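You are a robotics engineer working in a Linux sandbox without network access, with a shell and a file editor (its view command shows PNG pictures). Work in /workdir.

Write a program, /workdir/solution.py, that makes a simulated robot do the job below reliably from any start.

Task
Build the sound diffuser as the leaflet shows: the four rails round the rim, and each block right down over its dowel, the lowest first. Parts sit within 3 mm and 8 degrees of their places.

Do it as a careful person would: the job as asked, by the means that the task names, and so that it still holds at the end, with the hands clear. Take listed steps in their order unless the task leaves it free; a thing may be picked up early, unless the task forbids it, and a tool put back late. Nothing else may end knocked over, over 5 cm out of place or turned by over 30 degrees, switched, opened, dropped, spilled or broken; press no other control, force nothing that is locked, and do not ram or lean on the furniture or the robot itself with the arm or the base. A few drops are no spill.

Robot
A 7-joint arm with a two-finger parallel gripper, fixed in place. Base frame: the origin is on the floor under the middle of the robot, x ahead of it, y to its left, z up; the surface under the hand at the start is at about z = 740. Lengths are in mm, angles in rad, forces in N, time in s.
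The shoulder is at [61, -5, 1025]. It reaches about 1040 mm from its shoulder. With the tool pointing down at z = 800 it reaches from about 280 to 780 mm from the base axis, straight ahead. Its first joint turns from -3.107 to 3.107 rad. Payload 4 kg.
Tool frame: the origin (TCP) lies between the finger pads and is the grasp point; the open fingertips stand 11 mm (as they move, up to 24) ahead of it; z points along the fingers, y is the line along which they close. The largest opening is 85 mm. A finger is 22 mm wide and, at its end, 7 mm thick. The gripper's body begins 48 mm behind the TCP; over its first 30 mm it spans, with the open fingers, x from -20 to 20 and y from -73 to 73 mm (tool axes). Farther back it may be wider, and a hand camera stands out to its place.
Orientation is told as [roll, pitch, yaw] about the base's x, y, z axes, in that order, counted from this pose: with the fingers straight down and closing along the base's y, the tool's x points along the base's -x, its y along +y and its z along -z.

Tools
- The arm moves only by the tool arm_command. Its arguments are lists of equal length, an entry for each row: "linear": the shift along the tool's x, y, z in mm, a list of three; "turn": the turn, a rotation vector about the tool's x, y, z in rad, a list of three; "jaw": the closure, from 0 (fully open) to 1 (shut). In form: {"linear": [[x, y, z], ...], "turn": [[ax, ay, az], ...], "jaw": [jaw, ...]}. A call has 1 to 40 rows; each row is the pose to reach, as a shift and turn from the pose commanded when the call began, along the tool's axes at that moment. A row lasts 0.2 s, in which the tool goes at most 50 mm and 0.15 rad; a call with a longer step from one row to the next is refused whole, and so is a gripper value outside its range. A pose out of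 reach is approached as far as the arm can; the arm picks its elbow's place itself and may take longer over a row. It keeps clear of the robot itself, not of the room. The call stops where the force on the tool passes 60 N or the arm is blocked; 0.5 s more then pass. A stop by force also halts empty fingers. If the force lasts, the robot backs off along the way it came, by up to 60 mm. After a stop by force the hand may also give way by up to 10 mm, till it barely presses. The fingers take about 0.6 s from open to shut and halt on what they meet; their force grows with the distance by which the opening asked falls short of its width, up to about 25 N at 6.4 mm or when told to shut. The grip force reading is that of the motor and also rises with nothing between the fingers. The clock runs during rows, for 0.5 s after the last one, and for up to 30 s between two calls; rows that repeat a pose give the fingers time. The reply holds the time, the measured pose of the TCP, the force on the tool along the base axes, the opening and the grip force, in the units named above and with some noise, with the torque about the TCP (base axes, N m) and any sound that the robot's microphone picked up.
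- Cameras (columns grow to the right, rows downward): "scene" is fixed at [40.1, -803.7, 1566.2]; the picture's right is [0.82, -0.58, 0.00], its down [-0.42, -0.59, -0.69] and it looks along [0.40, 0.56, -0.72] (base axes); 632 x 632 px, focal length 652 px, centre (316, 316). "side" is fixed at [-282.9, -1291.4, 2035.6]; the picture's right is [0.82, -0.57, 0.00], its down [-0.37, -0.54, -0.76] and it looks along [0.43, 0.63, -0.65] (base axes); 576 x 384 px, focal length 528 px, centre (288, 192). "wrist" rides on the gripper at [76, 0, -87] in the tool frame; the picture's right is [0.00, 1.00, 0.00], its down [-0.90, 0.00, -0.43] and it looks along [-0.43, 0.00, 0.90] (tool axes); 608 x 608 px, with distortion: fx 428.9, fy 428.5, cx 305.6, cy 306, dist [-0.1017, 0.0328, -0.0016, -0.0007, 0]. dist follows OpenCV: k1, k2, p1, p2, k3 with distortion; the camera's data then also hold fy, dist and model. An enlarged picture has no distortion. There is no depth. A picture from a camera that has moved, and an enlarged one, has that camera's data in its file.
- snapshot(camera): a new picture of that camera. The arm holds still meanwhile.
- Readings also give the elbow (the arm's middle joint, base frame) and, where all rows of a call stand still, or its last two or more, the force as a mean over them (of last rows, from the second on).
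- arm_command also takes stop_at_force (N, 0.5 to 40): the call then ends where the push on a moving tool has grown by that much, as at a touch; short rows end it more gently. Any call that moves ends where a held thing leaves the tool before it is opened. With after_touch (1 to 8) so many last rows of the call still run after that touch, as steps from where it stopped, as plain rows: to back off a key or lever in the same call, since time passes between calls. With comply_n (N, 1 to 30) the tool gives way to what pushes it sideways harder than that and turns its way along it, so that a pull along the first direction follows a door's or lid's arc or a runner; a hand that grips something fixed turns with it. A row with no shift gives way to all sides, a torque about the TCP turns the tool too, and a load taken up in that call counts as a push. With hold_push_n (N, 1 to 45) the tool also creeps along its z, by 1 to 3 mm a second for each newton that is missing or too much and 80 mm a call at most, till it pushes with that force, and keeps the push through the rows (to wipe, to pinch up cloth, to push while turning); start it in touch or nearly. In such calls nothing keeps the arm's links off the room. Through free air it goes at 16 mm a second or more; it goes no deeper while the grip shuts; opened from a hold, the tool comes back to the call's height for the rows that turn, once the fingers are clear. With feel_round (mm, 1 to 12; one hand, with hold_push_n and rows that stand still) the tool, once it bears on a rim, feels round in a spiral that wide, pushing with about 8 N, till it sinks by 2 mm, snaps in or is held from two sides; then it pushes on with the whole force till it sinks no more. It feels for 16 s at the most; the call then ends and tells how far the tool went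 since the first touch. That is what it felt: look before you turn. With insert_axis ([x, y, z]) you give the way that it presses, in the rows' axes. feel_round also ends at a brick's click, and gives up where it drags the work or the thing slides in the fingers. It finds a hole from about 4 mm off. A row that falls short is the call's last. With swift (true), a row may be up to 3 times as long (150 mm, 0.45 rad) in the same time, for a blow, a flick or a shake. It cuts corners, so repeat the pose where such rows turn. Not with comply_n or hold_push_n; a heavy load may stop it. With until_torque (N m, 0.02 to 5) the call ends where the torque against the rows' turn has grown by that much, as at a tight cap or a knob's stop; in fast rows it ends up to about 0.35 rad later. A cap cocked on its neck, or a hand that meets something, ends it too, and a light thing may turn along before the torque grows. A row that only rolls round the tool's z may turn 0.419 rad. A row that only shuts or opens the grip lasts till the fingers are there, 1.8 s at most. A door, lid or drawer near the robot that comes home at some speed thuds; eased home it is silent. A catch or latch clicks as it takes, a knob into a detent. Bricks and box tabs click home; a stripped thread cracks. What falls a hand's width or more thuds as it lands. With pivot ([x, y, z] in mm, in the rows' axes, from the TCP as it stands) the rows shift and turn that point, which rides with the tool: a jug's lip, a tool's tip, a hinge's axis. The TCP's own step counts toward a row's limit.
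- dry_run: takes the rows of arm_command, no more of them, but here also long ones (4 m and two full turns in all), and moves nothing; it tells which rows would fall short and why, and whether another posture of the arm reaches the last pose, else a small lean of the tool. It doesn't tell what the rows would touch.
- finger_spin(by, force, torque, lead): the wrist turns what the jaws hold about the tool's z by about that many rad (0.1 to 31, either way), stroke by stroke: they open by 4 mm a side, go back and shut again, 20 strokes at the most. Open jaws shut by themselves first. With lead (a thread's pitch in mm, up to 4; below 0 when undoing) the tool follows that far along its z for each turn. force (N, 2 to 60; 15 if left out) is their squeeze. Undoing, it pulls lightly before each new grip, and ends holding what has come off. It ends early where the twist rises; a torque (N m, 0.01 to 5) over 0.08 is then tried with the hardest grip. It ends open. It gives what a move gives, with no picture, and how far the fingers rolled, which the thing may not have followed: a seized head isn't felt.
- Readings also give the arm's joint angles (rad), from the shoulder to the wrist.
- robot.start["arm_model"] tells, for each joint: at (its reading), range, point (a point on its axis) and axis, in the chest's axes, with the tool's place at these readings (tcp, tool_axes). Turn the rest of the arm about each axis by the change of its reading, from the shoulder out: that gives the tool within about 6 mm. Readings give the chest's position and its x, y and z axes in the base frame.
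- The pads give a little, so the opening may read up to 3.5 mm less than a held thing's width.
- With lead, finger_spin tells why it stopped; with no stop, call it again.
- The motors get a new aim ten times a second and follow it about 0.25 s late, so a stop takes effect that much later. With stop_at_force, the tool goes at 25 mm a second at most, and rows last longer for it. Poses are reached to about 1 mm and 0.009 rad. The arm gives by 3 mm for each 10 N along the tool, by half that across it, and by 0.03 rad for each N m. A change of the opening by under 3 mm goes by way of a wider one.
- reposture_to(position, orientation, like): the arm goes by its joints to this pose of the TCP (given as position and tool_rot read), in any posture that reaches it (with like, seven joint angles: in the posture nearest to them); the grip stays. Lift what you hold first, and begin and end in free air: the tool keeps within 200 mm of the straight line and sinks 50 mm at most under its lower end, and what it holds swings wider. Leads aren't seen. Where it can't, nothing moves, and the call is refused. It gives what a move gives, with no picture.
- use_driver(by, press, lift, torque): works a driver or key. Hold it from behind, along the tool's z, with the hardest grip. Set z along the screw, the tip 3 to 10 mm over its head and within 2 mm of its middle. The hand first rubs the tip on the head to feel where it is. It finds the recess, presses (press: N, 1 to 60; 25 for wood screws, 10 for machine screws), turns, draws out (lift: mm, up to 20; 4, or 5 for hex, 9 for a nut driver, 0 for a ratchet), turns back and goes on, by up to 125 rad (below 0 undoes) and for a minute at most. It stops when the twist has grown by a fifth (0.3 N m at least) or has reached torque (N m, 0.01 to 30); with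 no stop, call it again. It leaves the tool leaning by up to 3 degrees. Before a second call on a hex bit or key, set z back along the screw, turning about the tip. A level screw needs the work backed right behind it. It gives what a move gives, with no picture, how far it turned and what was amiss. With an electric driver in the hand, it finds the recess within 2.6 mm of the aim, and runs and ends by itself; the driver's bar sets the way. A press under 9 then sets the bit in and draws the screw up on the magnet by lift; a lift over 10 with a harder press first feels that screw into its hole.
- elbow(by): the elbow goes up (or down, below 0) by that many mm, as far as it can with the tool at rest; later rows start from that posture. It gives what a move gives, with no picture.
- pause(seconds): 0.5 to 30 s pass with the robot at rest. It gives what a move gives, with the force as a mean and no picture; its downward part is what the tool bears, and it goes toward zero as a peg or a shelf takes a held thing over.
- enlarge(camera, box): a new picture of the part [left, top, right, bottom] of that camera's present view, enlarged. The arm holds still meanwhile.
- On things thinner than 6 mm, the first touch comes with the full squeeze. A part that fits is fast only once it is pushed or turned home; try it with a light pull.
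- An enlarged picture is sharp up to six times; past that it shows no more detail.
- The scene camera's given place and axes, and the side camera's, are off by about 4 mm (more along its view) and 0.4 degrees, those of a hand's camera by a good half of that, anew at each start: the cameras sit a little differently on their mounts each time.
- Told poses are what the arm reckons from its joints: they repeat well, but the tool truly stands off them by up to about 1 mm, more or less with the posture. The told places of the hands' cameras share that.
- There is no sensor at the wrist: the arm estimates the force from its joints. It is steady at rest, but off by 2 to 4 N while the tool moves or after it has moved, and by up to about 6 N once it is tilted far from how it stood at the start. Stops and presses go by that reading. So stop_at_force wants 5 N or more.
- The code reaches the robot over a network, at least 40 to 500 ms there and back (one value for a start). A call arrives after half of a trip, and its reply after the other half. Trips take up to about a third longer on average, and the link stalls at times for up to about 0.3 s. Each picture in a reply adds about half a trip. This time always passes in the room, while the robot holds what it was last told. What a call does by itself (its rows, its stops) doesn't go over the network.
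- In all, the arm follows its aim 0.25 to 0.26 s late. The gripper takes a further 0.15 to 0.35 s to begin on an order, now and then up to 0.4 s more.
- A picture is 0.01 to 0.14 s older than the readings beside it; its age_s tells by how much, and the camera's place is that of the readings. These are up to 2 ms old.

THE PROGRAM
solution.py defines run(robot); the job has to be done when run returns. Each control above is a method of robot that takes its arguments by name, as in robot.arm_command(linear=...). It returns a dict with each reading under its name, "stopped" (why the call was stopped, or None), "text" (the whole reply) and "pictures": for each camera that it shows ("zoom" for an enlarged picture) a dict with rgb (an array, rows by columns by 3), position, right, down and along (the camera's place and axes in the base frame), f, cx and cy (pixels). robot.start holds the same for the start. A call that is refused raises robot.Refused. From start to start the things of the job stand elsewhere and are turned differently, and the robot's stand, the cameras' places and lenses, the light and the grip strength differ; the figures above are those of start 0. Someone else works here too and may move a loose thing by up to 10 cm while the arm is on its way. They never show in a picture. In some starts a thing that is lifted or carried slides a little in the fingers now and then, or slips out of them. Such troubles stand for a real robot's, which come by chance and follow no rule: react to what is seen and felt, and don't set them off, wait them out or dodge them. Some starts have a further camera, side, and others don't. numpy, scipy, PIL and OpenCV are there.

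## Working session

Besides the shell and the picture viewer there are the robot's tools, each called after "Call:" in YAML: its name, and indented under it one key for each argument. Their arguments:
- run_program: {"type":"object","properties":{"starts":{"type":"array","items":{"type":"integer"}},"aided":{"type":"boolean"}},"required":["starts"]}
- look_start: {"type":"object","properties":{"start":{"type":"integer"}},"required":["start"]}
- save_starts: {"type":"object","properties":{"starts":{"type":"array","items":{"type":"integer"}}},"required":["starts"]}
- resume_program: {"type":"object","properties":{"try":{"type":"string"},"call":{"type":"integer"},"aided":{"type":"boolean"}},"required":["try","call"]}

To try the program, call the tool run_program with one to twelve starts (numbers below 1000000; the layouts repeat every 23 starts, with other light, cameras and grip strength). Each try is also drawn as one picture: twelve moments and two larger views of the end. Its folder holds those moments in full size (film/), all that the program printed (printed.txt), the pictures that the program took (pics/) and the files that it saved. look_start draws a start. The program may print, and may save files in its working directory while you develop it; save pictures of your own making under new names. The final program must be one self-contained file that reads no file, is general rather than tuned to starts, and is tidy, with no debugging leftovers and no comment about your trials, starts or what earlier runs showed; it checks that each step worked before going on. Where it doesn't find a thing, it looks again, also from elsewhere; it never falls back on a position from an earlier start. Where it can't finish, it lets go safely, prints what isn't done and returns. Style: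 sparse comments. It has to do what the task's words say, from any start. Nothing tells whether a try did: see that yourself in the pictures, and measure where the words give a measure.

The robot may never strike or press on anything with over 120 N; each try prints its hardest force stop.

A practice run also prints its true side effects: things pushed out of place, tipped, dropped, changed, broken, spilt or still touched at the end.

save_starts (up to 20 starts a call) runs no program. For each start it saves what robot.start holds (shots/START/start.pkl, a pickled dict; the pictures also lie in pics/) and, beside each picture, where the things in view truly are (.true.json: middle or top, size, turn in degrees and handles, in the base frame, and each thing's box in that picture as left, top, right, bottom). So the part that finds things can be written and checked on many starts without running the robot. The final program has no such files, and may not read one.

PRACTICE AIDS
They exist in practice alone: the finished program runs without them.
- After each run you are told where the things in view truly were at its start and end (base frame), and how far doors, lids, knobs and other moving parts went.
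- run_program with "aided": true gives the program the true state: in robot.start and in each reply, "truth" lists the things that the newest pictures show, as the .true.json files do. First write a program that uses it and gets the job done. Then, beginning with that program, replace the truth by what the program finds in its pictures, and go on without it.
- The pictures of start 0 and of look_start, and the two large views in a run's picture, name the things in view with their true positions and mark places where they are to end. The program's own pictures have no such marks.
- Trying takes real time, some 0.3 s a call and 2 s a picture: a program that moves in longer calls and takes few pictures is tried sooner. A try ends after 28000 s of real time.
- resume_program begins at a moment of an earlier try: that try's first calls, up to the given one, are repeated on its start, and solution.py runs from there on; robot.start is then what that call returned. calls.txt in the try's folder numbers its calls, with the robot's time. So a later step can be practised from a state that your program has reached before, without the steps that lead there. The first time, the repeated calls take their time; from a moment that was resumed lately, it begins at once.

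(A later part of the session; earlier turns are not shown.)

```bash
cd /workdir; ls; ls dev runs; wc -l dev/*.py
```

```text
dev
pics
runs
shots
solution.py
start0
view
dev:
ba0.py
base.py
lib.py
montage.py
p1_geom.py
p2_vision.py
sheet.py
t1.py
t2.py
t3.py

runs:
002_start1
004_start0
005_start0
006_start0
007_start11
007_start12
007_start15
007_start21
007_start36
007_start7
   44 dev/ba0.py
   49 dev/base.py
   23 dev/lib.py
   12 dev/montage.py
  257 dev/p1_geom.py
  506 dev/p2_vision.py
    6 dev/sheet.py
    9 dev/t1.py
   26 dev/t2.py
   32 dev/t3.py
  964 total
```

```bash
cd /workdir/dev; cat p1_geom.py
```

```text
"""Builds the sound diffuser: four rails, then the white, orange, teal and brown blocks.

Things are boxes whose edges are fitted to the wrist camera's pictures. Lengths are in mm.
"""
import itertools

import cv2
import numpy as np
from scipy import ndimage
from scipy.spatial.transform import Rotation

# ---------------------------------------------------------------- the kit and its leaflet

TABLE = 740.0
SIZES = {
    "rail": (194.0, 20.0, 22.0),
    "white": (34.0, 34.0, 25.0),
    "orange": (34.0, 34.0, 50.0),
    "teal": (34.0, 34.0, 75.0),
    "brown": (34.0, 34.0, 100.0),
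    "board": (216.0, 216.0, 19.0),
}
STEPS = ("rail", "white", "orange", "teal", "brown")
PITCH = 35.0
# One place of each kind on the board; quarter turns of the board give the other three.
PLACES = {
    "rail": (-10.0, 98.0),
    "white": (PITCH, 0.0),
    "orange": (PITCH, PITCH),
    "teal": (2 * PITCH, 2 * PITCH),
    "brown": (2 * PITCH, 0.0),
}
RAIL_HOLES = (-60.0, 60.0)
DOWEL_RINGS = ((4.0, 0.0), (4.0, 9.5), (2.7, 12.0))  # radius and height
DOWEL_HEIGHT = DOWEL_RINGS[-1][1]
LEAFLET_SIZE = (420.0, 297.0)
LEAFLET_LEAN = np.radians(30)

# ---------------------------------------------------------------- the robot

SHOULDER = np.array([60.0, 0.0, 1025.0])
WRIST_BACK = 309.0
ARM_SPAN = (290.0, 724.0)  # from the shoulder to the wrist
OPENING = 85.0
CAMERA = np.array([75.8, 0.0, -86.8])
DOWN = np.diag([-1.0, 1.0, -1.0])
UP = np.array([0.0, 0.0, 1.0])

# ---------------------------------------------------------------- geometry


def turn(vector):
    return Rotation.from_rotvec(vector).as_matrix()


def turn_of(matrix):
    return Rotation.from_matrix(matrix).as_rotvec()


def about_z(angle):
    return turn([0.0, 0.0, angle])


def wrap(angle, period=2 * np.pi):
    return (angle + period / 2) % period - period / 2


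def norm(vector):
    return np.linalg.norm(vector, axis=-1)


def unit(vector):
    return vector / np.maximum(norm(vector), 1e-9)[..., None]


def ramp(x, low, high):
    return np.clip((x - low) / (high - low), 0, 1)


def bearing(point):
    return np.arctan2(point[1] - SHOULDER[1], point[0] - SHOULDER[0])


def radius(point):
    return norm(np.asarray(point)[..., :2] - SHOULDER[:2])


def polar(r, angle, z):
    return np.array([SHOULDER[0] + r * np.cos(angle), SHOULDER[1] + r * np.sin(angle), z])


class Pose:
    def __init__(self, p=(0.0, 0.0, 0.0), R=np.eye(3)):
        self.p = np.array(p, float)
        self.R = np.array(R, float)

    def __matmul__(self, other):
        return Pose(self.out(other.p), self.R @ other.R)

    def out(self, points):
        return np.asarray(points) @ self.R.T + self.p

    def into(self, points):
        return (np.asarray(points) - self.p) @ self.R

    def inverse(self):
        return Pose(-self.p @ self.R, self.R.T)

    def shifted(self, by):
        return Pose(self.p + by, self.R)

    def toward(self, other, share):
        return Pose(self.p + share * (other.p - self.p), turn(share * turn_of(other.R @ self.R.T)) @ self.R)

    @property
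    def yaw(self):
        return np.arctan2(self.R[1, 0], self.R[0, 0])


class Box:
    """A thing of the kit, or with no kind a mere obstacle. A part's z points away from its hole."""

    SIGNS = np.array(list(itertools.product((-1.0, 1.0), repeat=3)))

    def __init__(self, pose, size=None, kind=None):
        self.pose = pose
        self.kind = kind
        self.half = np.array(SIZES[kind] if size is None else size, float) / 2
        self.quality = 0.0

    def at(self, pose):
        return Box(pose, 2 * self.half, self.kind)

    def moved(self, motion):
        return self.at(motion @ self.pose)

    def corners(self):
        return self.pose.out(self.SIGNS * self.half)

    @property
    def p(self):
        return self.pose.p

    @property
    def top(self):
        return self.p[2] + np.abs(self.pose.R[2]) @ self.half

    @property
    def bottom(self):
        return self.p[2] - np.abs(self.pose.R[2]) @ self.half

    @property
    def upright(self):
        return self.pose.R[2, 2] > 0.98


def spanning(x, y, z):
    limits = np.sort([x, y, z], axis=1)
    return Box(Pose(limits.mean(1)), limits[:, 1] - limits[:, 0])


def stack(boxes):
    return (np.array([b.pose.p for b in boxes]), np.array([b.pose.R for b in boxes]),
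            np.array([b.half for b in boxes]))


def gaps(first, second):
    """The gap between each box of one list and each of the other, by separating axes."""
    (pa, Ra, ha), (pb, Rb, hb) = stack(first), stack(second)
    shape = (len(first), len(second), 3, 3)
    A = np.broadcast_to(Ra.transpose(0, 2, 1)[:, None], shape)
    B = np.broadcast_to(Rb.transpose(0, 2, 1)[None], shape)
    mixed = np.cross(A[:, :, :, None], B[:, :, None]).reshape(shape[:2] + (9, 3))
    axes = np.concatenate([A, B, np.where(norm(mixed)[..., None] > 1e-3, unit(mixed), UP)], axis=2)
    apart = np.abs(np.einsum("abkx,abx->abk", axes, pb[None] - pa[:, None]))
    reach = (np.abs(axes @ Ra[:, None]) * ha[:, None, None]).sum(-1)
    reach += (np.abs(axes @ Rb[None]) * hb[None, :, None]).sum(-1)
    return (apart - reach).max(-1)


def clearance(first, second):
    return float(gaps(first, second).min()) if first and second else np.inf


def hidden(points, eye, boxes, grow=0.0):
    """Which of the points lie behind one of the boxes, seen from the eye."""
    if not boxes or not len(points):
        return np.zeros(len(points), bool)
    p, R, half = stack(boxes)
    start = np.einsum("bx,bxk->bk", eye - p, R)[:, None]
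    rays = (points - eye) @ R
    rays[np.abs(rays) < 1e-9] = 1e-9
    a, b = (-(half + grow)[:, None] - start) / rays, ((half + grow)[:, None] - start) / rays
    enter, leave = np.minimum(a, b).max(-1), np.maximum(a, b).min(-1)
    return ((enter < leave) & (leave > 0) & (enter < 1 - (2 * grow + 1.5) / norm(points - eye))).any(0)


def fingertip(width):
    """How far the fingertips stand ahead of the TCP at this opening."""
    return np.sqrt(57.5 ** 2 - (width / 2 - 5.5) ** 2) - 33.0


def finger_boxes(width):
    tip, pad = fingertip(width), width / 2
    boxes = []
    for s in (-1, 1):
        boxes.append(spanning((-11, 11), (s * pad, s * (pad + 8)), (tip - 38, tip)))
        boxes.append(spanning((-14, 14), (s * (pad + 6), s * (pad + 15)), (tip - 45, tip - 8)))
        for a, b, thick, wide in (((pad + 7.7, tip - 44.5), (13.2, -77.5), 13, 39),
                                  ((pad + 25.7, tip - 51), (62 - 0.12 * (OPENING - width), -86), 14, 26),
                                  ((pad + 7.7, tip - 44.5), (pad + 25.7, tip - 51), 13, 26)):
            a, b = np.array([0, s * a[0], a[1]]), np.array([0, s * b[0], b[1]])
            along = unit(b - a)
            axes = np.c_[[1, 0, 0], np.cross(along, [1, 0, 0]), along]
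            boxes.append(Box(Pose((a + b) / 2, axes), (wide, thick, norm(b - a) + thick)))
    return boxes + [spanning((-20, 20), (-38, 38), (-100, -48))]


def hand_boxes(width):
    """The hand with its cameras and the wrist, in the tool frame."""
    return finger_boxes(width) + [
        spanning((-58, 40), (-42, 42), (-160, -76)),
        spanning((38, 104), (-18, 18), (-125, -74)),
        spanning((30, 80), (-48, 48), (-200, -125)),
        spanning((-48, 48), (-48, 48), (-350, -150)),
    ]


def placed(boxes, pose):
    return [box.moved(pose) for box in boxes]


def hand_axes(yaw, tilt=0.0):
    """Fingers down, the camera behind them along yaw; a tilt points the fingers away from the camera."""
    return about_z(yaw) @ turn([0.0, -tilt, 0.0]) @ DOWN


def hand_yaw(pose):
    return np.arctan2(-pose.R[0, 1], pose.R[1, 1])


def place_on(board, kind, quarter):
    """Where a part belongs."""
    height = board.half[2] + SIZES[kind][2] / 2
    return Box(board.pose @ Pose(R=about_z(quarter * np.pi / 2)) @ Pose((*PLACES[kind], height)), kind=kind)


def dowel_feet(board, kind, quarter):
    part = place_on(board, kind, quarter)
    return part.pose.out([(x, 0.0, -part.half[2]) for x in (RAIL_HOLES if kind == "rail" else (0.0,))])


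def leaflet_box(x, y, yaw):
    """The sheet, standing with the middle of its foot at x, y and leaning back along yaw."""
    width, height = LEAFLET_SIZE
    foot = Pose((x, y, TABLE + 2), about_z(yaw) @ turn([0.0, LEAFLET_LEAN, 0.0]))
    return Box(foot @ Pose((1.0, 0.0, height / 2)), (2.0, width, height))
```

```bash
cd /workdir/dev; cat p2_vision.py
```

```text
# ---------------------------------------------------------------- pictures


class View:
    """A picture with its camera. mount corrects the told place of the camera, in the camera's axes."""

    def __init__(self, picture, mount=Pose(), blind=(), grey=None):
        self.told = Pose(picture["position"], Rotation.from_matrix(
            np.array([picture["right"], picture["down"], picture["along"]]).T).as_matrix())
        self.pose = self.told @ mount
        self.focal = np.array([picture["f"], picture.get("fy", picture["f"])])
        self.centre = np.array([picture["cx"], picture["cy"]]) - 0.5
        self.dist = np.array(picture.get("dist", np.zeros(5)), float)
        self.blind = list(blind)
        self.rgb = np.asarray(picture["rgb"])[..., :3].astype(np.float32)
        self.shape = self.rgb.shape[:2]
        self.free = self.mask_behind(self.blind, 1.0) < 0.5
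        logs = np.log(cv2.GaussianBlur(self.rgb, (0, 0), 1.0) + 3)
        self.grey = self.neutral(logs) if grey is None else grey
        logs -= self.grey
        self.red, self.yellow = logs[..., 0] - logs[..., 1], logs[..., 1] - logs[..., 2]
        self.light = logs[..., 1]
        self.maps = {}

    def neutral(self, logs):
        """The table's colour, as logarithms."""
        pixels = logs[::4, ::4][self.free[::4, ::4]]
        tint = -np.diff(pixels, axis=1)
        middle = np.zeros(2)
        keep = np.ones(len(pixels), bool)
        for limit in (0.28, 0.12):
            near = (norm(tint - middle) < limit) & (pixels[:, 1] > np.log(40))
            if near.sum() > 50:
                keep, middle = near, np.median(tint[near], axis=0)
        level = np.percentile(pixels[keep, 1], 60)
        return np.float32([level + middle[0], level, level - middle[1]])

    @property
    def eye(self):
        return self.pose.p

    def project(self, points, pose=None):
        local = (pose or self.pose).into(points)
        xy = local[..., :2] / np.maximum(local[..., 2:], 1.0)
        if self.dist.any():
            k1, k2, p1, p2, _ = self.dist
            x, y = xy[..., 0], xy[..., 1]
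            r2 = np.minimum(x * x + y * y, 3.0)
            gain = 1 + k1 * r2 + k2 * r2 * r2
            xy = np.stack([x * gain + 2 * p1 * x * y + p2 * (r2 + 2 * x * x),
                           y * gain + p1 * (r2 + 2 * y * y) + 2 * p2 * x * y], axis=-1)
        return np.clip(xy * self.focal + self.centre, -2e4, 2e4)

    def rays(self, pixels):
        xy = (np.asarray(pixels, float) - self.centre) / self.focal
        xy = cv2.undistortPoints(xy.reshape(-1, 1, 2), np.eye(3), self.dist).reshape(-1, 2)
        return np.c_[xy, np.ones(len(xy))] @ self.pose.R.T

    def on_level(self, pixels, z):
        rays = self.rays(pixels)
        return self.eye + rays * ((z - self.eye[2]) / np.minimum(rays[:, 2:], -1e-3))

    def scale(self, point):
        """Pixels to a mm."""
        return self.focal[0] / max(self.pose.into(point)[2], 30.0)

    def inside(self, pixels, margin=2.0):
        return ((pixels > margin) & (pixels < np.array(self.shape[::-1]) - 1 - margin)).all(-1)

    def sees(self, points, boxes=(), grow=0.5):
        return self.inside(self.project(points)) & ~hidden(points, self.eye, self.blind + list(boxes), grow)

    def mask_behind(self, boxes, grow, cell=4):
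        rows, columns = self.shape
        if not boxes:
            return np.zeros(self.shape, np.float32)
        v, u = np.mgrid[(cell - 1) / 2:rows:cell, (cell - 1) / 2:columns:cell]
        far = self.eye + 3000 * self.rays(np.c_[u.ravel(), v.ravel()])
        mask = hidden(far, self.eye, boxes, grow).reshape(u.shape).astype(np.float32)
        return cv2.resize(mask, (columns, rows))

    def outline(self, boxes, grow):
        mask = np.zeros(self.shape, np.uint8)
        for box in boxes:
            corners = box.pose.out(Box.SIGNS * (box.half + grow))
            if self.pose.into(corners)[:, 2].min() > 15:
                steps = np.linspace(0, 1, 5)[:, None, None, None]
                points = (corners[:, None] * steps + corners[None] * (1 - steps)).reshape(-1, 3)
                cv2.fillConvexPoly(mask, cv2.convexHull(np.int32(np.round(self.project(points)))), 1)
        return mask > 0

    def colour(self, kind):
        """How much each pixel looks like a thing of this kind, from 0 to 1."""
        if kind not in self.maps:
            red, yellow, light = self.red, self.yellow, self.light
            if kind == "teal":
                like = ramp(-red, 0.12, 0.3)
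            elif kind == "orange":
                like = ramp(red, 0.27, 0.35) * ramp(yellow - 1.12 * red, -0.06, 0.06)
            elif kind == "brown":
                like = ramp(red, 0.1, 0.2) * ramp(yellow - 1.12 * red, 0.06, -0.04)
            elif kind == "rail":
                like = ramp(yellow, 0.16, 0.27) * ramp(red, 0.39, 0.31) * ramp(yellow - 1.2 * red, -0.04, 0.06)
            else:
                like = ramp(np.hypot(red, yellow), 0.26, 0.16)
                like *= ramp(light, 0.04, 0.2) if kind == "white" else ramp(light, -0.2, -0.4)
            self.maps[kind] = like.astype(np.float32)
        return self.maps[kind]


def sample(image, pixels):
    grid = pixels.reshape(len(pixels), -1, 2).astype(np.float32)
    values = cv2.remap(image, grid, None, cv2.INTER_LINEAR, borderMode=cv2.BORDER_REPLICATE)
    return values.reshape(pixels.shape[:-1] + image.shape[2:])


# ---------------------------------------------------------------- fitting edges

CREASE, RIM, BRIGHT_RIM = 0, 1, 2


def box_marks(box, view):
    """Short pieces of the box's visible edges: middle, half span, a point inside, type and weight."""
    eye = box.pose.into(view.eye)
    scale = view.scale(box.p)
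    slant = np.abs(np.abs(eye) - box.half) / norm(eye)
    rows = []
    for a, i, j in ((0, 1, 2), (1, 2, 0), (2, 0, 1)):
        for si, sj in itertools.product((-1, 1), repeat=2):
            sees_i, sees_j = si * eye[i] > box.half[i], sj * eye[j] > box.half[j]
            if not (sees_i or sees_j):
                continue
            length = 2 * box.half[a] * scale * np.sqrt(1 - (eye[a] / norm(eye)) ** 2)
            if length < 7:
                continue
            # A face seen nearly edge on brings two edges too close together to tell apart.
            thin = min(2 * box.half[j] * slant[i] * scale if sees_i else 9,
                       2 * box.half[i] * slant[j] * scale if sees_j else 9)
            if thin < 3 and sees_i and sees_j:
                continue
            count = int(np.clip(length / 9, 1, 4 + box.half[a] / 10))
            span = 0.84 * box.half[a] / count
            for k in range(count):
                row = np.zeros(11)
                row[[a, i, j]] = (2 * k + 1 - count) * span, si * box.half[i], sj * box.half[j]
                row[3 + a] = span
                row[6 + a] = row[a]
                row[9:] = CREASE if sees_i and sees_j else RIM, 1.0 if thin >= 3 else 0.3
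                rows.append(row)
    rows = np.array(rows).reshape(-1, 11)
    return np.c_[box.pose.out(rows[:, :3]), rows[:, 3:6] @ box.pose.R.T, box.pose.out(rows[:, 6:9]), rows[:, 9:]]


def dowel_marks(feet, view):
    """The same for the outlines of dowels."""
    angles = np.arange(12) * np.pi / 6
    outward = np.tile(np.c_[np.cos(angles), np.sin(angles), 0 * angles], (len(feet), 1))
    feet = np.repeat(feet, len(angles), axis=0)
    along = np.cross(UP, outward)
    sight = unit(feet - view.eye)
    across = unit(np.cross(along, sight))
    across *= np.sign((across * outward).sum(1))[:, None]
    rings = np.array([feet + r * outward + z * UP for r, z in DOWEL_RINGS])
    points = rings[(unit(rings - view.eye) * across).sum(-1).argmax(0), np.arange(len(feet))]
    ones = np.ones(len(feet))
    return np.c_[points, 0.5 * along, points - 3 * outward, BRIGHT_RIM * ones, ones]


def find_edges(view, marks, reach, kind):
    """For each mark: its outward normal in the picture, the nearest good edge along it and its contrast."""
    points, spans, inner, types = marks[:, :3], marks[:, 3:6], marks[:, 6:9], marks[:, 9]
    line = view.project(points[:, None] + np.linspace(-1, 1, 5)[:, None] * spans[:, None])
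    normal = unit((line[:, -1] - line[:, 0]) @ np.array([[0.0, 1.0], [-1.0, 0.0]]))
    normal *= np.where(((line[:, 2] - view.project(inner)) * normal).sum(1) < 0, -1, 1)[:, None]
    offsets = np.arange(-round(2 * reach) - 5, round(2 * reach) + 6) / 2
    grid = line[:, :, None] + offsets[:, None] * normal[:, None, None]
    profile = sample(view.rgb, grid).mean(1)
    slope = 2 * ndimage.gaussian_filter1d(profile, 1.3, axis=1, order=1, mode="nearest")
    steep = np.where((types == BRIGHT_RIM)[:, None], np.maximum(-slope[..., :2].mean(-1), 0),
                     norm(slope) / np.sqrt(3))
    contrast = steep / (ndimage.uniform_filter1d(profile.mean(-1), 9, axis=1) + 15)
    merit = np.sqrt(contrast) * np.exp(-0.5 * (offsets / (0.9 * reach)) ** 2)
    if kind in ("rail", "orange", "teal", "brown"):
        like = sample(view.colour(kind), grid).mean(1)
        within, beyond = np.roll(like, 4, axis=1), np.roll(like, -4, axis=1)
        merit *= np.where((types == RIM)[:, None], 0.15 + within * (1 - 0.6 * beyond),
                          0.15 + np.minimum(within, beyond))
    merit *= (steep >= np.roll(steep, 1, axis=1)) & (steep > np.roll(steep, -1, axis=1))
    best = merit[:, 5:-5].argmax(1) + 5
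    rows = np.arange(len(marks))
    before, peak, after = (steep[rows, best + k] for k in (-1, 0, 1))
    offset = offsets[best] + 0.25 * np.clip((after - before) / np.maximum(2 * peak - before - after, 1e-6), -1, 1)
    return normal, line[:, 2] + offset[:, None] * normal, contrast[rows, best] * (merit[rows, best] > 0)


class Edges:
    """The edges that a view shows near some boxes and dowels; trust is the weight of each box."""

    def __init__(self, view, boxes, feet, others, reach, trust=None):
        groups = [(box_marks(box, view), box, 1.0 if trust is None else trust[k]) for k, box in enumerate(boxes)]
        if len(feet):
            groups.append((dowel_marks(feet, view), None, 1.0))
        found = [np.zeros((0, 10))]
        for marks, box, weight in groups:
            screens = [b for b in list(boxes) + list(others) if b is not box]
            marks = marks[view.sees(marks[:, :3] + marks[:, 3:6], screens) & view.sees(marks[:, :3] - marks[:, 3:6], screens)]
            if len(marks):
                pixels = np.clip(reach * view.scale(marks[:, :3].mean(0)), 2.0, 40.0)
                normal, edge, contrast = find_edges(view, marks, pixels, box.kind if box else None)
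                found.append(np.c_[marks[:, :3], normal, edge, contrast, weight * marks[:, 10], marks[:, 9]])
        found = np.vstack(found)
        self.view = view
        self.points, self.normal, self.edge = found[:, :3], found[:, 3:5], found[:, 5:7]
        self.contrast, self.type = found[:, 7], found[:, 9]
        self.weight = found[:, 8] * ramp(self.contrast, 0.008, 0.04)

    def misfit(self, motion=Pose(), camera=None):
        return ((self.view.project(motion.out(self.points), camera) - self.edge) * self.normal).sum(1)

    def agreeing(self, tolerance=0.8):
        """Which marks have an edge within so many mm."""
        if not len(self.points):
            return np.zeros(0, bool)
        limit = max(1.0, tolerance * self.view.scale(self.points.mean(0)))
        return (np.abs(self.misfit()) < limit) & (self.contrast > 0.012)


def solve(misfit, weight, x, sigma, softness):
    """Robust least squares from x, with a prior about zero; parameters of no sigma stay as they are."""
    sigma = np.asarray(sigma, float)
    free = np.flatnonzero(sigma)
    x = x.copy()
    error = misfit(x)
    steps = 1e-3 * np.eye(len(x)) * sigma
    jacobian = np.array([(misfit(x + steps[k]) - error) * 1e3 for k in free]).T.reshape(len(error), len(free))
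    prior, z = x[free] / sigma[free], np.zeros(len(free))
    for soft in (3 * softness, 2 * softness, softness, softness, softness):
        w = 4 * weight / (1 + ((error + jacobian @ z) / soft) ** 2) ** 1.5
        normal = jacobian.T @ (w[:, None] * jacobian) + np.eye(len(free))
        z = -np.linalg.solve(normal, jacobian.T @ (w * error) + prior)
    x[free] += z * sigma[free]
    spread = np.zeros(len(x))
    spread[free] = np.sqrt(np.diag(np.linalg.inv(normal))) * sigma[free]
    return x, spread


def nudge(x):
    return Pose(x[:3], turn(x[3:6]))


def fit(views, boxes, sigma, reaches, others=(), feet=(), frame=None, trust=None):
    """The rigid motion that lays the boxes and dowels on their edges, and how uncertain it is.

    sigma tells how far they may be off along and about the frame's axes; reaches are search widths in mm.
    """
    frame = frame or Pose(boxes[0].p)
    back = frame.inverse()
    x, spread = np.zeros(6), np.array(sigma, float)
    for reach in reaches:
        motion = frame @ nudge(x) @ back
        moved_feet = motion.out(feet) if len(feet) else ()
        found = [Edges(view, placed(boxes, motion), moved_feet, others, reach, trust) for view in views]
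        undo = motion.inverse()

        def misfit(y):
            change = frame @ nudge(y) @ back @ undo
            return np.concatenate([edges.misfit(change) for edges in found])

        softness = max(0.6, 0.25 * reach * views[0].scale(frame.p))
        x, spread = solve(misfit, np.concatenate([edges.weight for edges in found]), x, sigma, softness)
    return frame @ nudge(x) @ back, spread


def face_points(box, eye):
    """Points spread over the faces that look at the eye, their share of the view, and which face upward."""
    local = box.pose.into(eye)
    points, shares, upward = [np.zeros((0, 3))], [np.zeros(0)], [np.zeros(0, bool)]
    for a, i, j in ((0, 1, 2), (1, 2, 0), (2, 0, 1)):
        if abs(local[a]) > box.half[a]:
            u, v = np.meshgrid(*(np.linspace(2.5 - box.half[k], box.half[k] - 2.5, int(3 + box.half[k] / 8))
                                 for k in (i, j)))
            face = np.zeros((u.size, 3))
            face[:, a], face[:, i], face[:, j] = np.sign(local[a]) * box.half[a], u.ravel(), v.ravel()
            points.append(box.pose.out(face))
            shares.append(np.full(u.size, box.half[i] * box.half[j] * (abs(local[a]) - box.half[a]) / u.size))
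            upward.append(np.full(u.size, np.sign(local[a]) * box.pose.R[2, a] > 0.6))
    shares = np.concatenate(shares)
    return np.vstack(points), shares / max(shares.sum(), 1e-9), np.concatenate(upward)


def judge(view, box, others=()):
    """How much of the box the view could show, and how well colour and edges agree with it there."""
    points, shares, upward = face_points(box, view.eye)
    seen = view.sees(points, others)
    if shares[seen].sum() < 0.1:
        return 0.0, 0.0
    pixels = view.project(points[seen])
    like = sample(view.colour(box.kind), pixels)
    if box.kind == "white":
        like = np.where(upward[seen], like, sample(np.hypot(view.red, view.yellow), pixels) < 0.25)
    elif box.kind in ("orange", "brown"):
        either = sample(view.colour("orange"), pixels) + sample(view.colour("brown"), pixels)
        like = np.where(upward[seen], like, np.minimum(either, 1))
    edges = Edges(view, [box], (), others, 1.5)
    weight = np.where(edges.type == CREASE, 0.4, 1.0)
    support = weight @ edges.agreeing() / (weight.sum() + 1)
    return float(shares[seen].sum()), float(np.average(like, weights=shares[seen]) ** 2 * support)


def rate(views, box, others=()):
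    """The same over several views: their summed visibility and mean agreement."""
    seen, agreement = np.array([judge(view, box, others) for view in views]).T
    return float(seen.sum()), float((seen ** 2) @ agreement / max((seen ** 2).sum(), 1e-9))


# ---------------------------------------------------------------- finding things

FLAT = (8.0, 8.0, 0.0, 0.0, 0.0, 0.15)


def narrow_parts(image, pixels):
    """What is left of an image when everything wider than so many pixels is taken away."""
    small = cv2.resize(image, None, fx=0.25, fy=0.25, interpolation=cv2.INTER_AREA)
    disc = cv2.getStructuringElement(cv2.MORPH_ELLIPSE, (int(pixels / 8) * 2 + 1,) * 2)
    wide = cv2.dilate(cv2.morphologyEx(small, cv2.MORPH_OPEN, disc), np.ones((3, 3)))
    return image - cv2.resize(wide, image.shape[::-1])


def patches(view, kind, explained):
    """Pixels of each patch of the kind's colour that the explained boxes don't account for."""
    middle = view.on_level([view.centre * (1, 0.7)], TABLE + 30)[0]
    scale = view.scale(middle)
    mask = (view.colour(kind) > 0.5) & view.free & ~view.outline(explained, 2.5)
    if kind == "white":
        mask &= narrow_parts(view.light, 75 * scale) > 0.13
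    elif kind == "rail":
        mask &= narrow_parts(view.colour(kind), 95 * scale) > 0.4
    size = max(3, int((60 if kind == "board" else 11) * scale))
    mask = mask.astype(np.uint8)
    if kind == "board":
        mask = cv2.morphologyEx(mask, cv2.MORPH_CLOSE, np.ones((size // 3,) * 2))
    mask = cv2.morphologyEx(mask, cv2.MORPH_OPEN, cv2.getStructuringElement(cv2.MORPH_ELLIPSE, (size, size)))
    count, labels = cv2.connectedComponents(mask)
    found = []
    for label in range(1, count):
        pixels = np.argwhere(labels == label)[:, ::-1]
        spot = view.on_level([pixels.mean(0)], TABLE + 25)[0]
        area = len(pixels) / view.scale(spot) ** 2
        if 170 < radius(spot) < 1080 and area > 0.25 * SIZES[kind][0] * min(SIZES[kind][1:]):
            found.append((pixels[::max(1, len(pixels) // 400)], area))
    return found


def top_faces(view, kind, pixels, length, width, level, count):
    """The likeliest x, y and yaw of level rectangles of the kind's colour around a patch."""
    cell = 4.0 if kind == "board" else 1.6
    spots = view.on_level(pixels, level)[:, :2]
    middle, extent = cv2.minEnclosingCircle(spots.astype(np.float32))
    n = int(min(extent + 14 + 0.15 * length, 330) / cell)
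    y, x = np.mgrid[-n:n + 1, -n:n + 1] * cell
    grid = view.project(np.dstack([x + middle[0], y + middle[1], np.full(x.shape, level)]))
    valid = sample(view.free.astype(np.float32), grid) * view.inside(grid)
    smooth = cv2.GaussianBlur(view.rgb, (0, 0), max(0.5, 0.5 * cell * view.scale([*middle, level])))
    logs = np.log(sample(smooth, grid) + 15)
    layers = np.dstack([logs[..., 0], logs[..., 2], sample(view.colour(kind), grid) * valid, valid]).astype(np.float32)
    a, b = round(length / 2 / cell), round(width / 2 / cell)
    period = np.pi / 2 if length == width else np.pi
    steps = int(period / min(0.13, 2.2 * cell / length * 1.3))
    best = np.zeros(x.shape, np.float32)
    yaws = np.zeros(x.shape, np.float32)
    for yaw in np.arange(steps) * period / steps:
        spin = cv2.getRotationMatrix2D((n, n), np.degrees(yaw), 1)
        turned = cv2.warpAffine(layers, spin, x.shape)
        like, shown = (cv2.blur(turned[..., k], (2 * a - 3, 2 * b - 3), borderType=cv2.BORDER_CONSTANT) for k in (2, 3))
        fill = ramp(like / (shown + 1e-3), 0.7, 0.92) * ramp(shown, 0.5, 0.7)
        if fill.max() < 0.1:
            continue
        sure = cv2.erode(turned[..., 3], np.ones((3, 3)))[..., None] > 0.9
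        sides, rough = [], 0
        for dx, dy, window, shift in ((1, 0, (1, 2 * b - 1), a), (0, 1, (2 * a - 1, 1), b)):
            slope = cv2.Sobel(turned[..., :2], -1, dx, dy, ksize=1) * sure
            strength = norm(cv2.blur(slope, window))
            strength /= strength + 0.09
            sides += [np.roll(strength, s * shift, axis=dx) for s in (-1, 1)]
            rough = rough + cv2.blur(strength, (max(1, 2 * a - 7), max(1, 2 * b - 7)))
        score = fill * (np.mean(sides, axis=0) + 0.3 * np.min(sides, axis=0) - 0.35 * rough)
        score = cv2.warpAffine(score.astype(np.float32), spin, x.shape, flags=cv2.WARP_INVERSE_MAP | cv2.INTER_LINEAR)
        yaws[score > best] = yaw
        best = np.maximum(best, score)
    peaks = np.argwhere((best == ndimage.maximum_filter(best, 5)) & (best > 0.15))
    peaks = sorted(peaks, key=lambda k: -best[tuple(k)])[:count]
    return [(middle[0] + x[i, j], middle[1] + y[i, j], float(yaws[i, j])) for i, j in peaks]


def guesses(view, kind, explained, floor, lying=False):
    """Boxes of a kind, resting at the floor's height, for the patches that nothing explains yet."""
    size = np.array(SIZES[kind])
    rest = turn([0.0, np.pi / 2, 0.0]) if lying else np.eye(3)
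    length, width, height = np.round(np.abs(rest) @ size, 6)
    boxes = []
    for pixels, area in patches(view, kind, explained):
        count = min(8, 2 + int(area / (length * width)))
        for x, y, yaw in top_faces(view, kind, pixels, length, width, floor + height, count):
            box = Box(Pose((x, y, floor + height / 2), about_z(yaw) @ rest), kind=kind)
            boxes.append(box.moved(fit([view], [box], FLAT, (4.0, 2.0))[0]))
    return boxes


def pick_out(views, boxes, known, least=0.45):
    """Those of the guessed boxes that the views bear out, the best first, and none inside another."""
    for box in boxes:
        seen, agreement = rate(views, box, known)
        box.quality = agreement * min(1.0, 0.5 + 0.5 * seen)
    chosen = []
    for box in sorted(boxes, key=lambda b: -b.quality):
        if box.quality > 0.12 and clearance([box], known + chosen) > -3:
            chosen.append(box)
    # Tall things hide low ones, so they are settled first.
    kept = []
    for box in sorted(chosen, key=lambda b: -b.top):
        others = known + kept
        box = box.moved(fit(views, [box], FLAT, (3.0, 1.5), others)[0])
        seen, box.quality = rate(views, box, others)
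        if box.quality > least and seen > 0.55 and clearance([box], others) > -3:
            kept.append(box)
    return kept


def find_leaflet(views, board):
    """The leaflet behind the board, by its white paper and its two rows of four pictures."""
    width, height = LEAFLET_SIZE
    marks = [(u + du, v + dv, -1.0) for u in (-150, -50, 50, 150) for v in (58, 188)
             for du, dv in ((0, 0), (20, 0), (-20, 0), (0, 18), (0, -18))]
    marks += [(u, v, 1.0) for u in range(-200, 201, 50) for v in (6, 143, height - 4)]
    marks += [(s * (width / 2 - 5), v, 1.0) for s in (-1, 1) for v in range(20, 290, 35)]
    marks += [(u, v, -0.5) for u in range(-200, 201, 50) for v in (-8, height + 8)]
    marks += [(s * (width / 2 + 8), v, -0.5) for s in (-1, 1) for v in range(20, 290, 35)]
    u, v, shade = np.array(marks).T
    images = [cv2.GaussianBlur(view.light, (0, 0), 2.5 * view.scale(board.p)) for view in views]

    def score(poses):
        back = v * np.sin(LEAFLET_LEAN)
        c, s = np.cos(poses[:, 2:]), np.sin(poses[:, 2:])
        points = np.dstack([poses[:, :1] + c * back - s * u, poses[:, 1:2] + s * back + c * u,
                            TABLE + 2 + 0 * c + v * np.cos(LEAFLET_LEAN)])
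        total, shown = 0.0, 0.0
        for view, image in zip(views, images):
            pixels = view.project(points)
            seen = view.inside(pixels) * sample(view.free.astype(np.float32), pixels)
            count = seen.sum(1, keepdims=True) + 1e-6
            a, b = (seen * (z - (seen * z).sum(1, keepdims=True) / count)
                    for z in (np.clip(sample(image, pixels), -0.6, 0.7), shade))
            share = (count[:, 0] / len(shade)) ** 2
            total = total + share * (a * b).sum(1) / (norm(a) * norm(b) + 0.3)
            shown = shown + share
        return total / (shown + 0.2)

    away = bearing(board.p)
    coarse = np.array([(*(board.p + about_z(yaw) @ (back, aside, 0))[:2], yaw)
                       for yaw in away + np.arange(-0.9, 0.91, 0.1)
                       for back in range(90, 460, 16) for aside in range(-220, 221, 20)])
    steps = np.array(list(itertools.product((-1, 0, 1), repeat=3))) * (8.0, 8.0, 0.04)
    results = []
    for pose in coarse[np.argsort(-score(coarse))[:8]]:
        for size in (1, 1, 1, 0.5, 0.5, 0.25, 0.25):
            trial = pose + size * steps
            scores = score(trial)
            pose = trial[scores.argmax()]
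        results.append((scores.max(), tuple(pose)))
    quality, pose = max(results)
    sheet = leaflet_box(*pose)
    sheet.quality = quality
    return sheet


def all_dowels(board):
    return np.vstack([dowel_feet(board, kind, quarter) for kind in STEPS for quarter in range(4)])


def calibrate(views, board, others):
    """The wrist camera's true seat on its mount and the board's pose, from several views of the board."""
    sigma = (3.0,) * 3 + (0.008,) * 3 + (8.0, 8.0, 3.0, 0.002, 0.002, 0.05) + (0.3,) * (3 * len(views))
    frame = Pose(board.p)
    x = np.zeros(len(sigma))

    def cameras(y):
        return [(view.told @ nudge(y[:6])).shifted(y[12 + 3 * k:15 + 3 * k]) for k, view in enumerate(views)]

    def motion(y):
        return frame @ nudge(y[6:12]) @ frame.inverse()

    for reach in (7.0, 5.0, 3.0, 1.5, 1.0, 1.0):
        now = board.moved(motion(x))
        for view, camera in zip(views, cameras(x)):
            view.pose = camera
        found = [Edges(view, [now], all_dowels(now) if reach < 6 else (), others, reach) for view in views]
        undo = motion(x).inverse()

        def misfit(y):
            return np.concatenate([e.misfit(motion(y) @ undo, camera) for e, camera in zip(found, cameras(y))])

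        x, _ = solve(misfit, np.concatenate([e.weight for e in found]), x, sigma, max(0.6, 0.5 * reach))
    agreement = np.concatenate([e.agreeing() for e in found])
    return nudge(x[:6]), board.moved(motion(x)), agreement.mean() if len(agreement) else 0.0
```

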